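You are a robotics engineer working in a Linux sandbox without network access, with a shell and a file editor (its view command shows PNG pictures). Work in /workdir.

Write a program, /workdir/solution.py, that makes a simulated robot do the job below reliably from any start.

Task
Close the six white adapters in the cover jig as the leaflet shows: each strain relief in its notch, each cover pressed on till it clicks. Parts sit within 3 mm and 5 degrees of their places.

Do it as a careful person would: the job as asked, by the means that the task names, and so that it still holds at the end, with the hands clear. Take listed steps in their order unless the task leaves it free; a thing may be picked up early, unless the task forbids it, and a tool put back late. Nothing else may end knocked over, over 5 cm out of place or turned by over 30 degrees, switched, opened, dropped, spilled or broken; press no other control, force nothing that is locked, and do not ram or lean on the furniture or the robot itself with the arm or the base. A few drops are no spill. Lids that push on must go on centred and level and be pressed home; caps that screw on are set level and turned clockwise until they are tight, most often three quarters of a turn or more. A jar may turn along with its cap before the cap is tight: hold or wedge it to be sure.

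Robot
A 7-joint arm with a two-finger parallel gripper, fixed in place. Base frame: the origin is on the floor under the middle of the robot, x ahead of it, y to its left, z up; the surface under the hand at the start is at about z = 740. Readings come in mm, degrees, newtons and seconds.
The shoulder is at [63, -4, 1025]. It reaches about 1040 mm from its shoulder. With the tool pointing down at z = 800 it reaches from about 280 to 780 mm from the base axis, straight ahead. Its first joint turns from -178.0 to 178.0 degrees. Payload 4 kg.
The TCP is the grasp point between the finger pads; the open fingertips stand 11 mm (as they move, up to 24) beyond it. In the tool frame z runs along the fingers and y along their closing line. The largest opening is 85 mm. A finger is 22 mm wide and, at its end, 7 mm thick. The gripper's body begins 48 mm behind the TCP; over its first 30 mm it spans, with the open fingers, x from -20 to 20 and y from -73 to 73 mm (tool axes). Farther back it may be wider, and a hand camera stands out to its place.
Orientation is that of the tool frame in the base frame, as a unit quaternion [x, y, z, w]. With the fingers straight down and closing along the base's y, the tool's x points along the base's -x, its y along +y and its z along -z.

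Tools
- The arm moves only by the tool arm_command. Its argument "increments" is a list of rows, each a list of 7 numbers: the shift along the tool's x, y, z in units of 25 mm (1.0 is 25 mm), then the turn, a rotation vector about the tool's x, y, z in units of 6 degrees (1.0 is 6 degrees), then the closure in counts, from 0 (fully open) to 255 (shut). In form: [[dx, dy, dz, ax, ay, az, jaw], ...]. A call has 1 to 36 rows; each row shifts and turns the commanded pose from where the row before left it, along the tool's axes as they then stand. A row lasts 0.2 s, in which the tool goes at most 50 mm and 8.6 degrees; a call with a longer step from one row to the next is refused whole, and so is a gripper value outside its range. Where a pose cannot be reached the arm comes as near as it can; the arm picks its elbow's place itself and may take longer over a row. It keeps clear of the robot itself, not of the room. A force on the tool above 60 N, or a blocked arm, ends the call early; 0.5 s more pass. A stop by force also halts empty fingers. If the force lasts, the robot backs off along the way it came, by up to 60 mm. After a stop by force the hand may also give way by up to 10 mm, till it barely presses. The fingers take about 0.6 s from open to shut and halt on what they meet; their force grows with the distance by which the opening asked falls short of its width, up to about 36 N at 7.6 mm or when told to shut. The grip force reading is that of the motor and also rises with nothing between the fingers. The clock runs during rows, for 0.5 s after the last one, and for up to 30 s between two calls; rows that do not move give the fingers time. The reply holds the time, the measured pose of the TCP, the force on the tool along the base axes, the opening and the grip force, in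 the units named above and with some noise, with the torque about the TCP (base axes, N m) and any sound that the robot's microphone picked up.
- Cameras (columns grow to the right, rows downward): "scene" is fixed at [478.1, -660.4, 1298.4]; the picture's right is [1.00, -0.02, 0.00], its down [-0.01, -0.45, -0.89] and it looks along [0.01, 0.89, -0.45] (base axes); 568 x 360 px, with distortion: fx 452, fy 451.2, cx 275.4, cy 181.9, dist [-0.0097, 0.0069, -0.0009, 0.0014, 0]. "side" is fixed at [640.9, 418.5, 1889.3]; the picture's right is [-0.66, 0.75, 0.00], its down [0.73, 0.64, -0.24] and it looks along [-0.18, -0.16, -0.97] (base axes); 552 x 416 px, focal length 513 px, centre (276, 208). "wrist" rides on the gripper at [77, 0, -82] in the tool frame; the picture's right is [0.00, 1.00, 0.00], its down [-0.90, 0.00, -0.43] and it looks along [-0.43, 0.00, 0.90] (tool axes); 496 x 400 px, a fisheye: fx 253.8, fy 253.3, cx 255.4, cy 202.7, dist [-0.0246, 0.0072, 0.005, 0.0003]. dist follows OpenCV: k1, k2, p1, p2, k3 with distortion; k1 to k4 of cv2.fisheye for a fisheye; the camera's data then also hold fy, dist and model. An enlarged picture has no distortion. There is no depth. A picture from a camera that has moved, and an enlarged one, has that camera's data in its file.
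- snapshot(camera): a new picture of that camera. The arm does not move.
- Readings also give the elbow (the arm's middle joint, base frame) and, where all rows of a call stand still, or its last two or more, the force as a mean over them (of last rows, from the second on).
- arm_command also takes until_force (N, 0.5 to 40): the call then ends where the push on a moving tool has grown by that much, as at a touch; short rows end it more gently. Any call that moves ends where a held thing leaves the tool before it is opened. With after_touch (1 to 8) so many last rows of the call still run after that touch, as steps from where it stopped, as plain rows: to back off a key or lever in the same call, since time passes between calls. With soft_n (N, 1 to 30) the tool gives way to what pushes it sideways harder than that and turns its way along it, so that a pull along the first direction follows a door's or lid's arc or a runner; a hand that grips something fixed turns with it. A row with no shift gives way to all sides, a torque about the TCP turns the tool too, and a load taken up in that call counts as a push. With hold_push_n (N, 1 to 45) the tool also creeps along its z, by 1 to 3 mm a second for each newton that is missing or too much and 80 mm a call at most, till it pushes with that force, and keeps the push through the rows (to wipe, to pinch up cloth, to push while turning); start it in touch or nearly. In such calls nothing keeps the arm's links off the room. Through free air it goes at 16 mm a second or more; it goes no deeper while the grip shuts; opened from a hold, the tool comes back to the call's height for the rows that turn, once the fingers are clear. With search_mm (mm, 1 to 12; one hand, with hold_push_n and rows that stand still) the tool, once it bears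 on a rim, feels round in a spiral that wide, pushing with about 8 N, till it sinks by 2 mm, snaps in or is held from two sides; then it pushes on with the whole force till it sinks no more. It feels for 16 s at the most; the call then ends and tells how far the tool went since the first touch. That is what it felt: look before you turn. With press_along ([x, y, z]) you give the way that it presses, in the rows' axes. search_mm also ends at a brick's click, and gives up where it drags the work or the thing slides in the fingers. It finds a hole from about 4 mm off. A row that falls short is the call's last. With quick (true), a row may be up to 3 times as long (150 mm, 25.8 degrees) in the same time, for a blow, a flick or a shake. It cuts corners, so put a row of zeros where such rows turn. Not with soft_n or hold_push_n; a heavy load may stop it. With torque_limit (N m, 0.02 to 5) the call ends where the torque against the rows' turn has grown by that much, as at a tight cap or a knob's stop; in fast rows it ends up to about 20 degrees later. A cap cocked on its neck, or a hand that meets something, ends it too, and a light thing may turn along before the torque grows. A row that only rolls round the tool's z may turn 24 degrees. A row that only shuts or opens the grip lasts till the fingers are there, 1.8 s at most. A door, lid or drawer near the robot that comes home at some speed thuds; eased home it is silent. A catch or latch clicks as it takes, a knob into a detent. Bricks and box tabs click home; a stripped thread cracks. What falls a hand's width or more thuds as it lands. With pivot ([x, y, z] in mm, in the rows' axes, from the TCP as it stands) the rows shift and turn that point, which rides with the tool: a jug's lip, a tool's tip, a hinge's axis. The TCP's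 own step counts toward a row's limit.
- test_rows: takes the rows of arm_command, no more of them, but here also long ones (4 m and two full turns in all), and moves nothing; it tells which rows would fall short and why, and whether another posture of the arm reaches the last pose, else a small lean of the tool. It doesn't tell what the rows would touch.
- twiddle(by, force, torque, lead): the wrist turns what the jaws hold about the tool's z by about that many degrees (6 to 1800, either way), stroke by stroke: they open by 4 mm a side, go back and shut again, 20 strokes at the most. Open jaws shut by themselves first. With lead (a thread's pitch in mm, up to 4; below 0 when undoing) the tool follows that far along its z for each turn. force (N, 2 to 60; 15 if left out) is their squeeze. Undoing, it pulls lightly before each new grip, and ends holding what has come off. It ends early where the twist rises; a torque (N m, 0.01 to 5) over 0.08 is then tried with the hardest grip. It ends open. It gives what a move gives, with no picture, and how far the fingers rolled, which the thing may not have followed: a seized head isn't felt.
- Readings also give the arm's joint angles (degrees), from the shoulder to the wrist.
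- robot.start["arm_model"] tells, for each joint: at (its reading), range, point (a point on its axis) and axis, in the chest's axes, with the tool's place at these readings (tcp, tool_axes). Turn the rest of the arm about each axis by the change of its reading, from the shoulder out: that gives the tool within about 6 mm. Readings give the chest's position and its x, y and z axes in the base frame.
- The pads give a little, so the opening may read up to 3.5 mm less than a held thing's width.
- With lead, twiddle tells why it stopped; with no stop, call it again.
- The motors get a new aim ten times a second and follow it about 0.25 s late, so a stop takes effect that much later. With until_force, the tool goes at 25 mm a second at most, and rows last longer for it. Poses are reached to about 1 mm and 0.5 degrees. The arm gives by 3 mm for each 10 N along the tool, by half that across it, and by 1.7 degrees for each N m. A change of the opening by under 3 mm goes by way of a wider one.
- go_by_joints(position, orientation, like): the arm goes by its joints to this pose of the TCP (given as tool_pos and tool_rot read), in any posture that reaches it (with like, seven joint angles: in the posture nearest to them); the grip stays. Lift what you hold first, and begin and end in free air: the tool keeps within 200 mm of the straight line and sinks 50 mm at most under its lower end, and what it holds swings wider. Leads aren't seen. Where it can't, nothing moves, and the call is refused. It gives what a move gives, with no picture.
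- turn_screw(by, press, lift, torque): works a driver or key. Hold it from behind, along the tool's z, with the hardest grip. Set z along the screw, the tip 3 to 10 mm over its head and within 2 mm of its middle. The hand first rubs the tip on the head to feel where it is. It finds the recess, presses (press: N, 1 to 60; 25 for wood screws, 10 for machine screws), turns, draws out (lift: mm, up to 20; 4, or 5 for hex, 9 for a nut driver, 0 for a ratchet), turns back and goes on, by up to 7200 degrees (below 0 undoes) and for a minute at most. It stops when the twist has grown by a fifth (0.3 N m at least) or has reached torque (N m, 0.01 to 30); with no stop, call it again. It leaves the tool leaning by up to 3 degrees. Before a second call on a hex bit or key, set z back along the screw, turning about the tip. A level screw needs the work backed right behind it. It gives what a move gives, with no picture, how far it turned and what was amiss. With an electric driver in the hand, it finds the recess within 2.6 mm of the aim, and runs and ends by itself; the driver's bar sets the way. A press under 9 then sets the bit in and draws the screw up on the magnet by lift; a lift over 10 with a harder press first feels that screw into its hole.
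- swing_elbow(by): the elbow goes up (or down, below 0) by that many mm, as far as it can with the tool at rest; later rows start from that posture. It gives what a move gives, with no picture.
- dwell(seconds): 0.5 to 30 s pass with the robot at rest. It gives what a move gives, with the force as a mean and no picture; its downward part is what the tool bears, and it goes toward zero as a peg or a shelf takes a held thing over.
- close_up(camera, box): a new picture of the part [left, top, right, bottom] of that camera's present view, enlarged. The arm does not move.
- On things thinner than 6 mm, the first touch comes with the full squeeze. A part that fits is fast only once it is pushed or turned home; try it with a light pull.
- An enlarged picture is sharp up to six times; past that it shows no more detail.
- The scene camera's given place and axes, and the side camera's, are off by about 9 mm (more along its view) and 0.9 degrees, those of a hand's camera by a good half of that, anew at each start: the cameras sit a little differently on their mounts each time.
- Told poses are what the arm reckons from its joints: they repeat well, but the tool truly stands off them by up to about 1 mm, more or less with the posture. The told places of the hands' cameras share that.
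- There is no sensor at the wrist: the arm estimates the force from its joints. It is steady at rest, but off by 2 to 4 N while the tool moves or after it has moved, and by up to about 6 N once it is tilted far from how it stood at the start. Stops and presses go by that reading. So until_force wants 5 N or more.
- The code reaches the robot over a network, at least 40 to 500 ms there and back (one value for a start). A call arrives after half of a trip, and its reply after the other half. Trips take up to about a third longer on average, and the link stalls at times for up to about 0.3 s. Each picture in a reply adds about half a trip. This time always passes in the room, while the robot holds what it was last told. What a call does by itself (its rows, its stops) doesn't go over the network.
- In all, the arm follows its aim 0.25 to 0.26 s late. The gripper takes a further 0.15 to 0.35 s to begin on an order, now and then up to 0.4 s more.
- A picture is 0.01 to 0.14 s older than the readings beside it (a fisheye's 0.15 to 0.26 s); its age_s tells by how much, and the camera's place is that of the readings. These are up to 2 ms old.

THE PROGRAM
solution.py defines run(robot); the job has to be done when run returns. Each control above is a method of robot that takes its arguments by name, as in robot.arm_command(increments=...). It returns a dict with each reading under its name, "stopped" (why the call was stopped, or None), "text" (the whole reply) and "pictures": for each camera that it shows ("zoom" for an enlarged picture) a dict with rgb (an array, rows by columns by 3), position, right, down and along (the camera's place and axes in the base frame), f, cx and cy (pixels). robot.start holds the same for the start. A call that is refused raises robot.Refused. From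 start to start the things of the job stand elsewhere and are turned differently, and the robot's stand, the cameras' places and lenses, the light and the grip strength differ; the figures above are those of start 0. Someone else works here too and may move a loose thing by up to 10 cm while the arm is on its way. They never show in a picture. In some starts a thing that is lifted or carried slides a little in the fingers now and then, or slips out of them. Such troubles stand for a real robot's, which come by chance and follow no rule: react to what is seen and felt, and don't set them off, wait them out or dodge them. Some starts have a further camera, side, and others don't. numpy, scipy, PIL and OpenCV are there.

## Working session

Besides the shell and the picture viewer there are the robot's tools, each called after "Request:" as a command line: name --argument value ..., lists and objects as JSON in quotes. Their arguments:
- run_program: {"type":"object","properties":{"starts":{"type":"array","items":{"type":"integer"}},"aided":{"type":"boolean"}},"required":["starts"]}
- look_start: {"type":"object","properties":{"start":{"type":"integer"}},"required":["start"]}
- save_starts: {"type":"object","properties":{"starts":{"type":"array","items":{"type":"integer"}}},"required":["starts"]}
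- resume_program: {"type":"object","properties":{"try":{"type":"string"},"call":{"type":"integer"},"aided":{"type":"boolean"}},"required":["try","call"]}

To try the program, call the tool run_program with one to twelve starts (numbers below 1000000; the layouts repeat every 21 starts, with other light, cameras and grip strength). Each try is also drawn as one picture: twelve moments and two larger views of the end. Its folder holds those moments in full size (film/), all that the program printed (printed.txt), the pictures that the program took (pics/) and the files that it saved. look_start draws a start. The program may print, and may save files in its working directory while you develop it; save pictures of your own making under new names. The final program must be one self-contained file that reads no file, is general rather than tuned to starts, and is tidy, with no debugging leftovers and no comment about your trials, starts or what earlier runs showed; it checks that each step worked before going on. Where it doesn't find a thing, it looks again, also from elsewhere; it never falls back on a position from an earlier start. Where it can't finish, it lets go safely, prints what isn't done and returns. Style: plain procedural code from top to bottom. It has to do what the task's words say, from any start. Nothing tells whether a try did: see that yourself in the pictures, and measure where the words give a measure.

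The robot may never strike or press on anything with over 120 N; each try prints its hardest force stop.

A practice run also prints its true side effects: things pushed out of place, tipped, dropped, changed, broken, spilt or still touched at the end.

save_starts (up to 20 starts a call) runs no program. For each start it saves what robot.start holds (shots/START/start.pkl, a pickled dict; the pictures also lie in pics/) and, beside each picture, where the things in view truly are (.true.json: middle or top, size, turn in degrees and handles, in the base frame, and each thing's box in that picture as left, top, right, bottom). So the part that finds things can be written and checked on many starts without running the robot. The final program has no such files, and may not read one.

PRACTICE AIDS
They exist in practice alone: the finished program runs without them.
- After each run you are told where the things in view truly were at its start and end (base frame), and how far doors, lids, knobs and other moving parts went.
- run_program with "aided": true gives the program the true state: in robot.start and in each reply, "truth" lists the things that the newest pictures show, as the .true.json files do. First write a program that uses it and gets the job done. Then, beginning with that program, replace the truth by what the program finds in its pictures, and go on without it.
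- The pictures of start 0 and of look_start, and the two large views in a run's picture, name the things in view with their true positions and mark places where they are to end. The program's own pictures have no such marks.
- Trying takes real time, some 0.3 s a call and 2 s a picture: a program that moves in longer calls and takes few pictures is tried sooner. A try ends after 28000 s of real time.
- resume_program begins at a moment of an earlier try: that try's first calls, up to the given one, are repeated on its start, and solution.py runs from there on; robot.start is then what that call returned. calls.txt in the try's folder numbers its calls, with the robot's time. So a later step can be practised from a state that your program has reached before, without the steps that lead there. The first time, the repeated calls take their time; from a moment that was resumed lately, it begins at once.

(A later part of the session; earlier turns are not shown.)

Request:
run_program --starts '[1]'

```text
start 1: the program ran to its end; ended at 1063 s after 597 calls; force stops 1, the hardest at 60 N; side effects: none; picture: runs/017_start1/film.png
truly, at the start (base frame, mm): open white adapter middle [260.0, 535.0, 764.0], turned -45.0 degrees; open white adapter middle [320.0, 474.0, 764.0], turned -45.0 degrees; open white adapter middle [381.0, 414.0, 764.0], turned -45.0 degrees; open white adapter middle [442.0, 353.0, 764.0], turned -45.0 degrees; open white adapter middle [503.0, 292.0, 764.0], turned -45.0 degrees; open white adapter middle [564.0, 231.0, 764.0], turned -45.0 degrees; white strain relief middle [212.0, 472.0, 753.0], turned -57.0 degrees; white strain relief middle [276.0, 407.0, 753.0], turned -35.0 degrees; white strain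 relief middle [334.0, 350.0, 753.0], turned -53.0 degrees; white strain relief middle [399.0, 285.0, 753.0], turned -31.0 degrees; white strain relief middle [455.0, 228.0, 753.0], turned -55.0 degrees; white strain relief middle [520.0, 164.0, 753.0], turned -36.0 degrees; white adapter cover middle [52.0, 554.0, 749.0], turned 23.0 degrees; white adapter cover middle [151.0, 629.0, 749.0], turned 41.0 degrees; white adapter cover middle [266.0, 717.0, 749.0], turned -177.0 degrees; white adapter cover middle [608.0, 117.0, 749.0], turned -55.0 degrees
truly, at the end (base frame, mm): open white adapter middle [259.0, 536.0, 764.0], turned -45.0 degrees; open white adapter middle [320.0, 475.0, 764.0], turned -45.0 degrees; open white adapter middle [382.0, 414.0, 764.0], turned -45.0 degrees; open white adapter middle [442.0, 353.0, 764.0], turned -44.0 degrees; open white adapter middle [503.0, 292.0, 764.0], turned -45.0 degrees; open white adapter middle [550.0, 213.0, 769.0], turned -46.0 degrees; white strain relief middle [226.0, 490.0, 770.0], turned -43.0 degrees; white strain relief middle [291.0, 424.0, 767.0], turned -48.0 degrees; white strain relief middle [352.0, 362.0, 766.0], turned -45.0 degrees; white strain relief middle [414.0, 301.0, 767.0], turned -47.0 degrees; white strain relief middle [465.0, 243.0, 760.0], turned -45.0 degrees; white strain relief middle [519.0, 163.0, 772.0], turned -37.0 degrees; white adapter cover middle [320.0, 475.0, 776.0], turned -45.0 degrees; white adapter cover middle [156.0, 699.0, 749.0], turned 39.0 degrees; white adapter cover middle [266.0, 717.0, 749.0], turned -177.0 degrees; white adapter cover middle [382.0, 414.0, 776.0], turned -45.0 degrees
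-10.02 -0.07 -0.22] err [-0.06 0.12 -0.44 -0.1 -0.07 -0.22] F [1.9, 0.5, 1.1] w 78.9 j [10, 52, -3, 81, 3, 48, 20] 
   move0 f=None at [-53.78 -328.25 16.87 -10.02 -0.03 -0.11] err  F [1.4, 0.2, 0.0] w 57.9 j [10, 52, -3, 81, 3, 48, 21] 
pick_cover ([-53.58 -327.83 11.27 -9.89 0 -0], [0 0 5.02 0 -0 0]) -> [0.08 -0 -4.59 0.1 0.07 0]
== put_cover_on ([0.08 -0 -4.59 0.1 0.07 0], 2) t=1038.2 call 586
   move3 f=None at [-5.26 41.9 73.77 -0.37 0.06 -0.15] err [-0.62 -0.37 -0.12 -0.23 0.13 -0.15] F [1.1, 0.6, -1.3] w 57.9 j [50, 43, -3, 88, 3, 50, -10] 
measure_cover ([-5.17 41.89 69.18 -0.28 0.13 -0.15], 8, 0, (0, -5)) -> [-5.42 41.78 68.77 -0.16 0.04 0.14]
   move1 f=9 at [-4.2 43.11 66.17 -0.37 0.06 -0.15] err [0.2 0.69 -0.13 -0.12 0.04 0.14] F [1.4, 0.5, 0.8] w 57.9 j [50, 43, -3, 88, 3, 49, -10] 
   move1 f=9 at [-4.27 42.33 59.27 0.09 0.11 -0.04] err [0.13 -0.08 -0.03 0.35 0.08 0.24] F [1.6, 0.3, 1.6] w 57.9 j [50, 44, -3, 88, 3, 48, -10] 
   !! 591 ['heard: snap']
   move1 f=8 at [-4.34 42.54 42.97 -0.27 -0.09 -0.21] err [0.06 0.13 6.67 -0.01 -0.11 0.07] F [1.2, -0.7, 1.9] w 57.9 j [50, 46, -3, 89, 3, 46, -10] STOP
press ([-4.4 42.41 42.3 -0.25 0.02 -0.28], 8) -> 0.671
   move1 f=22 at [-4.41 42.61 42.97 -0.16 -0.09 -0.21] err [-0.01 0.2 13.67 0.09 -0.11 0.07] F [0.5, -0.9, 1.6] w 57.9 j [50, 46, -3, 89, 3, 46, -10] STOP
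press ([-4.4 42.41 42.3 -0.25 0.02 -0.28], 22, 1) -> 0.671
   move0 f=None at [-4.41 42.61 42.97 -0.16 -0.09 -0.21] err  F [1.3, 0.1, 0.8] w 78.9 j [50, 46, -3, 89, 3, 46, -10] 
   move1 f=None at [-3.63 42.54 83.87 -0.16 0.02 -0.26] err [0.78 -0.07 -0.13 0 0.11 -0.04] F [1.3, 0.2, -2.3] w 78.9 j [50, 42, -4, 87, 3, 51, -10] 
== confirm_cover (2, 2) t=1057.5 call 594
   move3 f=None at [-54.84 49.56 94.07 -0.16 0.02 -0.26] err [-0.66 0.6 -0.07 -0.12 0.02 -0.26] F [2.9, 0.6, -0.5] w 78.9 j [51, 36, -4, 97, 3, 47, -12] 
measure_cover ([-4.56 42.28 37.3 -0.04 -0 0]) -> [-4.19 42.09 37.89 -0.15 -0.02 -0.21]
   move3 f=None at [-120.05 -0.79 199.67 0.24 0.11 -0.04] err [-0.05 -0.79 -0.33 0.24 0.11 -0.04] F [1.8, 0.7, 0.0] w 78.9 j [44, 19, -5, 102, 2, 58, -5] 
Not done: adapter 1 has neither its strain relief nor its cover fitted.
Not done: adapter 5 has neither its strain relief nor its cover fitted.
Not done: adapter 6 has neither its strain relief nor its cover fitted.
3 of 6 adapters are closed.
jig [415.22 387.05 747.93 44.94 -0 0] leaflet [111 -14 -8 3 -20 0] wall 276.0 mount [6.34 -3.67 -11.14 0.42 -0.08 -0.15] real 933 cpu 40 pics 157
```

```bash
cd /workdir; grep -v '^   move' runs/017_start1/printed.txt | cut -c1-200 | head -150
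```

```text
transformer_row  -> [556.39 213.33 496.22 271.58 435.21 331.41 374.21 388.89 314.85 447.31 255.76 501.67]
transformer_row  -> [547.36 229.62 487.41 289.72 427.5 348 367.29 406.68 307.56 465.13 250.24 522.23]
transformer_row  -> [565.76 221.77 506.74 282.26 444.26 344.74 383.97 404.97 323.74 465.26 261.26 527.74]
transformer_row  -> [544.71 238.5 487.34 295.66 429 354 369.08 411.16 310.5 469.5 251.84 528.16]
fit_adapter  -> ([-6.74 43.48 -8.83 -0.07 0 0], [-0 -0 -0 0 -0.01 0.01], 0.00431)
fit_adapter  -> ([-7.51 42.35 -8.48 -0.24 0 0], [0.02 -0.01 0 0.26 -0.19 -0.17], 0.0143)
fit_adapter  -> ([-7.89 35.88 -0.16 -0.7 0 0], [7.58 3.59 -7.72 0.6 0.21 -0.25], 0.0478)
fit_adapter  -> ([0.39 36.42 0.22 -0.53 0 0], [6.64 -3.74 -11.7 0.48 0.06 -0.26], 0.0547)
fit_adapter  -> ([0.5 36.37 -0.2 -0.63 0 0], [7.05 -3.88 -11.1 0.57 0.18 -0.21], 0.0709)
fit_adapter  -> ([0.51 36.31 0.02 -0.43 0 0], [6.34 -3.58 -11.17 0.42 -0.07 -0.15], 0.0927)
fit_adapter  -> ([0.56 36.36 -0.09 -0.39 0 0], [6.27 -3.66 -11.07 0.39 -0.1 -0.15], 0.0914)
fit_adapter  -> ([0.59 36.34 -0.08 -0.43 0 0], [6.35 -3.66 -11.1 0.43 -0.08 -0.14], 0.0902)
fit_adapter  -> ([0.6 36.33 -0.07 -0.43 0 0], [6.34 -3.67 -11.14 0.42 -0.08 -0.15], 0.0985)
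calibrate_camera  -> 748
transformer_row  -> [557.03 231.29 496.66 292.34 437.68 351.04 376.5 412.5 316.5 472.5 255.16 533.84]
== fit_relief (0) t=38.0 call 22
fit_adapter  -> ([-4.99 214.52 -0.14 -0.06 0 0], [], 0.0115)
measure_adapter (0) -> [-4.99 214.52 -0.14 -0.06 0 0]
match_relief (view15, [-56 198.58 17.26 -0.06 -0 0], 3.5, 16, -10, 15) -> (0, [-66 198.59 17.26 -0.06 -0 0])
match_relief (view15, [-74 198.6 4.71 -0.06 0 0], 28, 180, -6, 24) -> (0.969, [-76.92 202.13 4.71 -11.56 -0 0])
== pick_relief ([-76.92 202.13 4.71 -11.56 -0 0], [-4.99 214.52 -0.14 -0.06 0 0]) t=43.9 call 26
pick_relief ([-76.92 202.13 4.71 -11.56 -0 0], [-4.99 214.52 -0.14 -0.06 0 0]) -> [5.26 -0 -26.94 0 0 -0]
== seat_relief ([5.26 -0 -26.94 0 0 -0], [-4.99 214.52 -0.14 -0.06 0 0]) t=53.6 call 31
press ([-61.26 198.59 44.19 -0.06 -0 0], 7, 1) -> 0.374
press ([-61.26 198.59 44.19 -0.06 -0 0], 14, 1) -> 0.374
match_relief (view16, [-56 198.58 17.26 -0.06 -0 0], 3.5, 16, -10, 15) -> (0.958, [-55.02 198.22 17.26 -2.06 -0 0])
match_relief (view16, [-74 198.6 4.71 -0.06 0 0], 28, 180, -6, 24) -> (0.678, [-53.72 198.1 4.71 -2.56 -0 0])
press ([-60.02 198.4 46.33 -2.06 -0 0], 14) -> 0.433
press ([-60.02 198.4 46.33 -2.06 -0 0], 6, 0.5) -> 0.433
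press_relief ([-55.02 198.22 17.26 -2.06 -0 0]) -> 0.433
match_relief (view17, [-56 198.58 17.26 -0.06 -0 0], 3.5, 16, -10, 15) -> (0.965, [-54.38 198.06 17.26 -3.56 -0 0])
match_relief (view17, [-74 198.6 4.71 -0.06 0 0], 28, 180, -6, 24) -> (0.679, [-54.35 198.14 4.71 -3.56 -0 0])
== pick_relief ([-54.38 198.06 17.69 -3.56 0 0], [-4.99 214.52 -0.14 -0.06 0 0]) t=82.8 call 45
pick_relief ([-54.38 198.06 17.69 -3.56 0 0], [-4.99 214.52 -0.14 -0.06 0 0]) -> [4.62 -0 -26.57 -0 0 -0]
== lay_relief_down ([-4.99 214.52 -0.14 -0.06 0 0]) t=92.8 call 50
fit_relief (0) -> False
== fit_relief (0) t=102.2 call 54
fit_adapter  -> ([-5.12 214.11 -0.22 -0.12 0 0], [], 0.0127)
measure_adapter (0) -> [-5.12 214.11 -0.22 -0.12 0 0]
match_relief (view19, [-56.16 198.22 17.18 -0.12 -0 0], 3.5, 16, -10, 15) -> (0, [-66.16 198.24 17.18 -0.12 -0 0])
match_relief (view19, [-74.16 198.25 4.63 -0.12 0 0], 28, 180, -6, 24) -> (0.898, [-77.82 194.64 4.63 0.38 -0 0])
== pick_relief ([-77.82 194.64 4.63 0.38 -0 0], [-5.12 214.11 -0.22 -0.12 0 0]) t=106.1 call 58
pick_relief ([-77.82 194.64 4.63 0.38 -0 0], [-5.12 214.11 -0.22 -0.12 0 0]) -> [5.2 0 -27.32 -0 0 0]
== seat_relief ([5.2 0 -27.32 -0 0 0], [-5.12 214.11 -0.22 -0.12 0 0]) t=115.8 call 63
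press ([-61.36 198.23 44.5 -0.12 -0 0], 7, 1) -> -1.33
press ([-61.36 198.23 44.5 -0.12 -0 0], 14, 1) -> -1.43
match_relief (view20, [-56.16 198.22 17.18 -0.12 -0 0], 3.5, 16, -10, 15) -> (0.954, [-56.58 199.31 17.18 -0.62 -0 0])
match_relief (view20, [-74.16 198.25 4.63 -0.12 0 0], 28, 180, -6, 24) -> (0.657, [-55.95 199.45 4.63 -0.62 -0 0])
press ([-61.58 199.36 46.25 -0.62 -0 0], 14) -> 0.413
press ([-61.58 199.36 46.25 -0.62 -0 0], 6, 0.5) -> 0.513
press_relief ([-56.58 199.31 17.18 -0.62 -0 0]) -> 0.513
match_relief (view21, [-56.16 198.22 17.18 -0.12 -0 0], 3.5, 16, -10, 15) -> (0.969, [-54.74 196.84 17.18 -3.12 -0 0])
match_relief (view21, [-74.16 198.25 4.63 -0.12 0 0], 28, 180, -6, 24) -> (0.678, [-54.93 196.67 4.63 -3.62 -0 0])
== pick_relief ([-54.74 196.84 17.69 -3.12 0 0], [-5.12 214.11 -0.22 -0.12 0 0]) t=145.7 call 77
pick_relief ([-54.74 196.84 17.69 -3.12 0 0], [-5.12 214.11 -0.22 -0.12 0 0]) -> [5.39 -0 -26.96 -0 0 -0]
== lay_relief_down ([-5.12 214.11 -0.22 -0.12 0 0]) t=155.9 call 82
fit_relief (0) -> False
== fit_relief (0) t=165.4 call 86
fit_adapter  -> ([-4.56 214.33 0.43 0.85 0 0], [], 0.0154)
measure_adapter (0) -> [-4.56 214.33 0.43 0.85 0 0]
match_relief (view23, [-55.31 197.58 17.83 0.85 -0 0], 3.5, 16, -10, 15) -> (0, [-65.31 197.43 17.83 0.85 -0 0])
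match_relief (view23, [-73.31 197.31 5.28 0.85 0 0], 28, 180, -6, 24) -> (0.899, [-75.33 196.16 5.28 0.35 -0 0])
== pick_relief ([-75.33 196.16 5.28 0.35 -0 0], [-4.56 214.33 0.43 0.85 0 0]) t=169.2 call 90
pick_relief ([-75.33 196.16 5.28 0.35 -0 0], [-4.56 214.33 0.43 0.85 0 0]) -> [5.06 -0 -25.97 0 0 -0]
== seat_relief ([5.06 -0 -25.97 0 0 -0], [-4.56 214.33 0.43 0.85 0 0]) t=179.1 call 95
press ([-60.38 197.5 43.8 0.85 -0 0], 7, 1) -> 4.17
press ([-60.38 197.5 43.8 0.85 -0 0], 12, 1) -> -1.13
press ([-60.38 197.5 43.8 0.85 -0 0], 14, 1) -> -1.03
match_relief (view24, [-55.31 197.58 17.83 0.85 -0 0], 3.5, 16, -10, 15) -> (0.961, [-55.47 197.88 17.83 1.85 -0 0])
match_relief (view24, [-73.31 197.31 5.28 0.85 0 0], 28, 180, -6, 24) -> (0.672, [-58.09 197.8 5.28 2.35 -0 0])
   !! 107 ['stopped in row 10: the force on the tool passed its limit at 60 N (the readings are from after the stop); the commanded pose is now the measured one']
press ([-60.46 197.72 46.9 1.85 -0 0], 14) -> 2.16
press ([-60.46 197.72 46.9 1.85 -0 0], 6, 0.5) -> 1.06
press_relief ([-55.47 197.88 17.83 1.85 -0 0]) -> 1.06
match_relief (view25, [-55.31 197.58 17.83 0.85 -0 0], 3.5, 16, -10, 15) -> (0, [-65.31 197.43 17.83 0.85 -0 0])
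match_relief (view25, [-73.31 197.31 5.28 0.85 0 0], 28, 180, -6, 24) -> (0.716, [-56.82 206.41 5.28 -6.65 -0 0])
match_relief (view26, [-55.31 197.58 17.83 0.85 -0 0], 3.5, 16, -10, 15) -> (0, [-65.31 197.43 17.83 0.85 -0 0])
match_relief (view26, [-73.31 197.31 5.28 0.85 0 0], 42, 180, -6, 24) -> (0.723, [-55.66 204.41 5.28 -5.15 -0 0])
match_relief (view27, [-55.31 197.58 17.83 0.85 -0 0], 3.5, 16, -10, 15) -> (0, [-65.31 197.43 17.83 0.85 -0 0])
match_relief (view27, [-73.31 197.31 5.28 0.85 0 0], 42, 180, -6, 24) -> (0.722, [-55.98 208.58 5.28 -6.65 -0 0])
match_relief (view28, [-55.31 197.58 17.83 0.85 -0 0], 3.5, 16, -10, 15) -> (0, [-65.31 197.43 17.83 0.85 -0 0])
match_relief (view28, [-73.31 197.31 5.28 0.85 0 0], 42, 180, -6, 24) -> (0.671, [-52.32 206.43 5.28 -5.65 -0 0])
Setback: a strain relief was not found
== fit_relief (0) t=219.0 call 117
fit_adapter  -> ([-4.32 215.22 -0.12 -0.06 0 0], [], 0.012)
measure_adapter (0) -> [-4.32 215.22 -0.12 -0.06 0 0]
match_relief (view30, [-55.34 199.27 17.28 -0.06 -0 0], 3.5, 16, -10, 15) -> (0, [-65.34 199.28 17.28 -0.06 -0 0])
match_relief (view30, [-73.34 199.29 4.73 -0.06 0 0], 28, 180, -6, 24) -> (0.719, [-56.89 206.4 4.73 -5.06 -0 0])
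match_relief (view31, [-55.34 199.27 17.28 -0.06 -0 0], 3.5, 16, -10, 15) -> (0, [-65.34 199.28 17.28 -0.06 -0 0])
match_relief (view31, [-73.34 199.29 4.73 -0.06 0 0], 42, 180, -6, 24) -> (0.727, [-55.98 203.88 4.73 -4.56 -0 0])
match_relief (view32, [-55.34 199.27 17.28 -0.06 -0 0], 3.5, 16, -10, 15) -> (0, [-65.34 199.28 17.28 -0.06 -0 0])
match_relief (view32, [-73.34 199.29 4.73 -0.06 0 0], 42, 180, -6, 24) -> (0.724, [-55.81 208.31 4.73 -6.56 -0 0])
match_relief (view33, [-55.34 199.27 17.28 -0.06 -0 0], 3.5, 16, -10, 15) -> (0, [-65.34 199.28 17.28 -0.06 -0 0])
match_relief (view33, [-73.34 199.29 4.73 -0.06 0 0], 42, 180, -6, 24) -> (0.673, [-51.9 206.29 4.73 -6.06 -0 0])
Setback: a strain relief was not found
== fit_relief (0) t=232.4 call 128
fit_adapter  -> ([-4.2 215.36 0.18 -0.04 0 0], [], 0.0186)
measure_adapter (0) -> [-4.2 215.36 0.18 -0.04 0 0]
match_relief (view35, [-55.21 199.39 17.58 -0.04 -0 0], 3.5, 16, -10, 15) -> (0, [-65.21 199.4 17.58 -0.04 -0 0])
match_relief (view35, [-73.21 199.4 5.03 -0.04 0 0], 28, 180, -6, 24) -> (0.721, [-56.82 206.24 5.03 -6.04 -0 0])
match_relief (view36, [-55.21 199.39 17.58 -0.04 -0 0], 3.5, 16, -10, 15) -> (0, [-65.21 199.4 17.58 -0.04 -0 0])
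match_relief (view36, [-73.21 199.4 5.03 -0.04 0 0], 42, 180, -6, 24) -> (0.724, [-55.85 204.09 5.03 -4.54 -0 0])
match_relief (view37, [-55.21 199.39 17.58 -0.04 -0 0], 3.5, 16, -10, 15) -> (0, [-65.21 199.4 17.58 -0.04 -0 0])
match_relief (view37, [-73.21 199.4 5.03 -0.04 0 0], 42, 180, -6, 24) -> (0.722, [-56.03 208.52 5.03 -6.04 -0 0])
match_relief (view38, [-55.21 199.39 17.58 -0.04 -0 0], 3.5, 16, -10, 15) -> (0, [-65.21 199.4 17.58 -0.04 -0 0])
match_relief (view38, [-73.21 199.4 5.03 -0.04 0 0], 42, 180, -6, 24) -> (0.671, [-52.2 206.21 5.03 -6.04 -0 0])
Setback: a strain relief was not found
== fit_relief (0) t=246.4 call 139
fit_adapter  -> ([-4.16 215.52 -0.24 -0.04 0 0], [], 0.00899)
measure_adapter (0) -> [-4.16 215.52 -0.24 -0.04 0 0]
match_relief (view40, [-55.17 199.56 17.16 -0.04 -0 0], 3.5, 16, -10, 15) -> (0, [-65.17 199.56 17.16 -0.04 -0 0])
match_relief (view40, [-73.17 199.57 4.61 -0.04 0 0], 28, 180, -6, 24) -> (0.72, [-56.86 205.98 4.61 -6.04 -0 0])
match_relief (view41, [-55.17 199.56 17.16 -0.04 -0 0], 3.5, 16, -10, 15) -> (0, [-65.17 199.56 17.16 -0.04 -0 0])
match_relief (view41, [-73.17 199.57 4.61 -0.04 0 0], 42, 180, -6, 24) -> (0.724, [-55.66 203.68 4.61 -4.54 -0 0])
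match_relief (view42, [-55.17 199.56 17.16 -0.04 -0 0], 3.5, 16, -10, 15) -> (0, [-65.17 199.56 17.16 -0.04 -0 0])
match_relief (view42, [-73.17 199.57 4.61 -0.04 0 0], 42, 180, -6, 24) -> (0.721, [-55.82 208.63 4.61 -6.04 -0 0])
match_relief (view43, [-55.17 199.56 17.16 -0.04 -0 0], 3.5, 16, -10, 15) -> (0, [-65.17 199.56 17.16 -0.04 -0 0])
match_relief (view43, [-73.17 199.57 4.61 -0.04 0 0], 42, 180, -6, 24) -> (0.675, [-51.79 206.1 4.61 -6.04 -0 0])
Setback: a strain relief was not found
== fit_relief (1) t=260.7 call 150
fit_adapter  -> ([-4.57 128.5 -0.14 -0.06 0 0], [], 0.012)
measure_adapter (1) -> [-4.57 128.5 -0.14 -0.06 0 0]
match_relief (view45, [-55.59 112.56 17.26 -0.06 -0 0], 3.5, 16, -10, 15) -> (0, [-65.59 112.57 17.26 -0.06 -0 0])
match_relief (view45, [-73.59 112.58 4.71 -0.06 0 0], 28, 180, -6, 24) -> (0.969, [-76.66 112.77 4.71 9.94 -0 0])
== pick_relief ([-76.66 112.77 4.71 9.94 -0 0], [-4.57 128.5 -0.14 -0.06 0 0]) t=265.6 call 154
pick_relief ([-76.66 112.77 4.71 9.94 -0 0], [-4.57 128.5 -0.14 -0.06 0 0]) -> [4.26 -0 -26.67 0 -0 0]
== seat_relief ([4.26 -0 -26.67 0 -0 0], [-4.57 128.5 -0.14 -0.06 0 0]) t=275.5 call 159
press ([-59.85 112.56 43.92 -0.06 -0 0], 7, 1) -> -0.158
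press ([-59.85 112.56 43.92 -0.06 -0 0], 14, 1) -> -0.158
match_relief (view46, [-55.59 112.56 17.26 -0.06 -0 0], 3.5, 16, -10, 15) -> (0.954, [-54.22 112.23 17.26 0.44 -0 0])
match_relief (view46, [-73.59 112.58 4.71 -0.06 0 0], 28, 180, -6, 24) -> (0.683, [-57.97 111.64 4.71 -3.06 -0 0])
press ([-59.22 112.19 46.33 0.44 -0 0], 14) -> 0.134
press ([-59.22 112.19 46.33 0.44 -0 0], 6, 0.5) -> 0.134
press_relief ([-54.22 112.23 17.26 0.44 -0 0]) -> 0.134
match_relief (view47, [-55.59 112.56 17.26 -0.06 -0 0], 3.5, 16, -10, 15) -> (0.951, [-54.25 112.77 17.26 -1.56 -0 0])
match_relief (view47, [-73.59 112.58 4.71 -0.06 0 0], 28, 180, -6, 24) -> (0.701, [-58.69 112.79 4.71 -3.56 -0 0])
fit_relief (1) -> True
== fit_relief (2) t=304.3 call 173
fit_adapter  -> ([-4.56 42.28 -0.4 -0.04 0 0], [], 0.015)
measure_adapter (2) -> [-4.56 42.28 -0.4 -0.04 0 0]
match_relief (view49, [-55.57 26.32 17 -0.04 -0 0], 3.5, 16, -10, 15) -> (0, [-65.57 26.32 17 -0.04 -0 0])
match_relief (view49, [-73.57 26.33 4.45 -0.04 0 0], 28, 180, -6, 24) -> (0.969, [-76.69 29.45 4.45 -7.54 -0 0])
== pick_relief ([-76.69 29.45 4.45 -7.54 -0 0], [-4.56 42.28 -0.4 -0.04 0 0]) t=309.9 call 177
pick_relief ([-76.69 29.45 4.45 -7.54 -0 0], [-4.56 42.28 -0.4 -0.04 0 0]) -> [4.68 -0 -27.29 -0 0 -0]
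== seat_relief ([4.68 -0 -27.29 -0 0 -0], [-4.56 42.28 -0.4 -0.04 0 0]) t=319.9 call 182
press ([-60.25 26.32 44.29 -0.04 -0 0], 7, 1) -> 0.274
press ([-60.25 26.32 44.29 -0.04 -0 0], 14, 1) -> 3.37
match_relief (view50, [-55.57 26.32 17 -0.04 -0 0], 3.5, 16, -10, 15) -> (0.953, [-53.93 26.39 17 0.46 -0 0])
match_relief (view50, [-73.57 26.33 4.45 -0.04 0 0], 28, 180, -6, 24) -> (0.657, [-52.49 26.34 4.45 -0.04 -0 0])
press ([-58.93 26.35 46.08 0.46 -0 0], 14) -> 0.687
```

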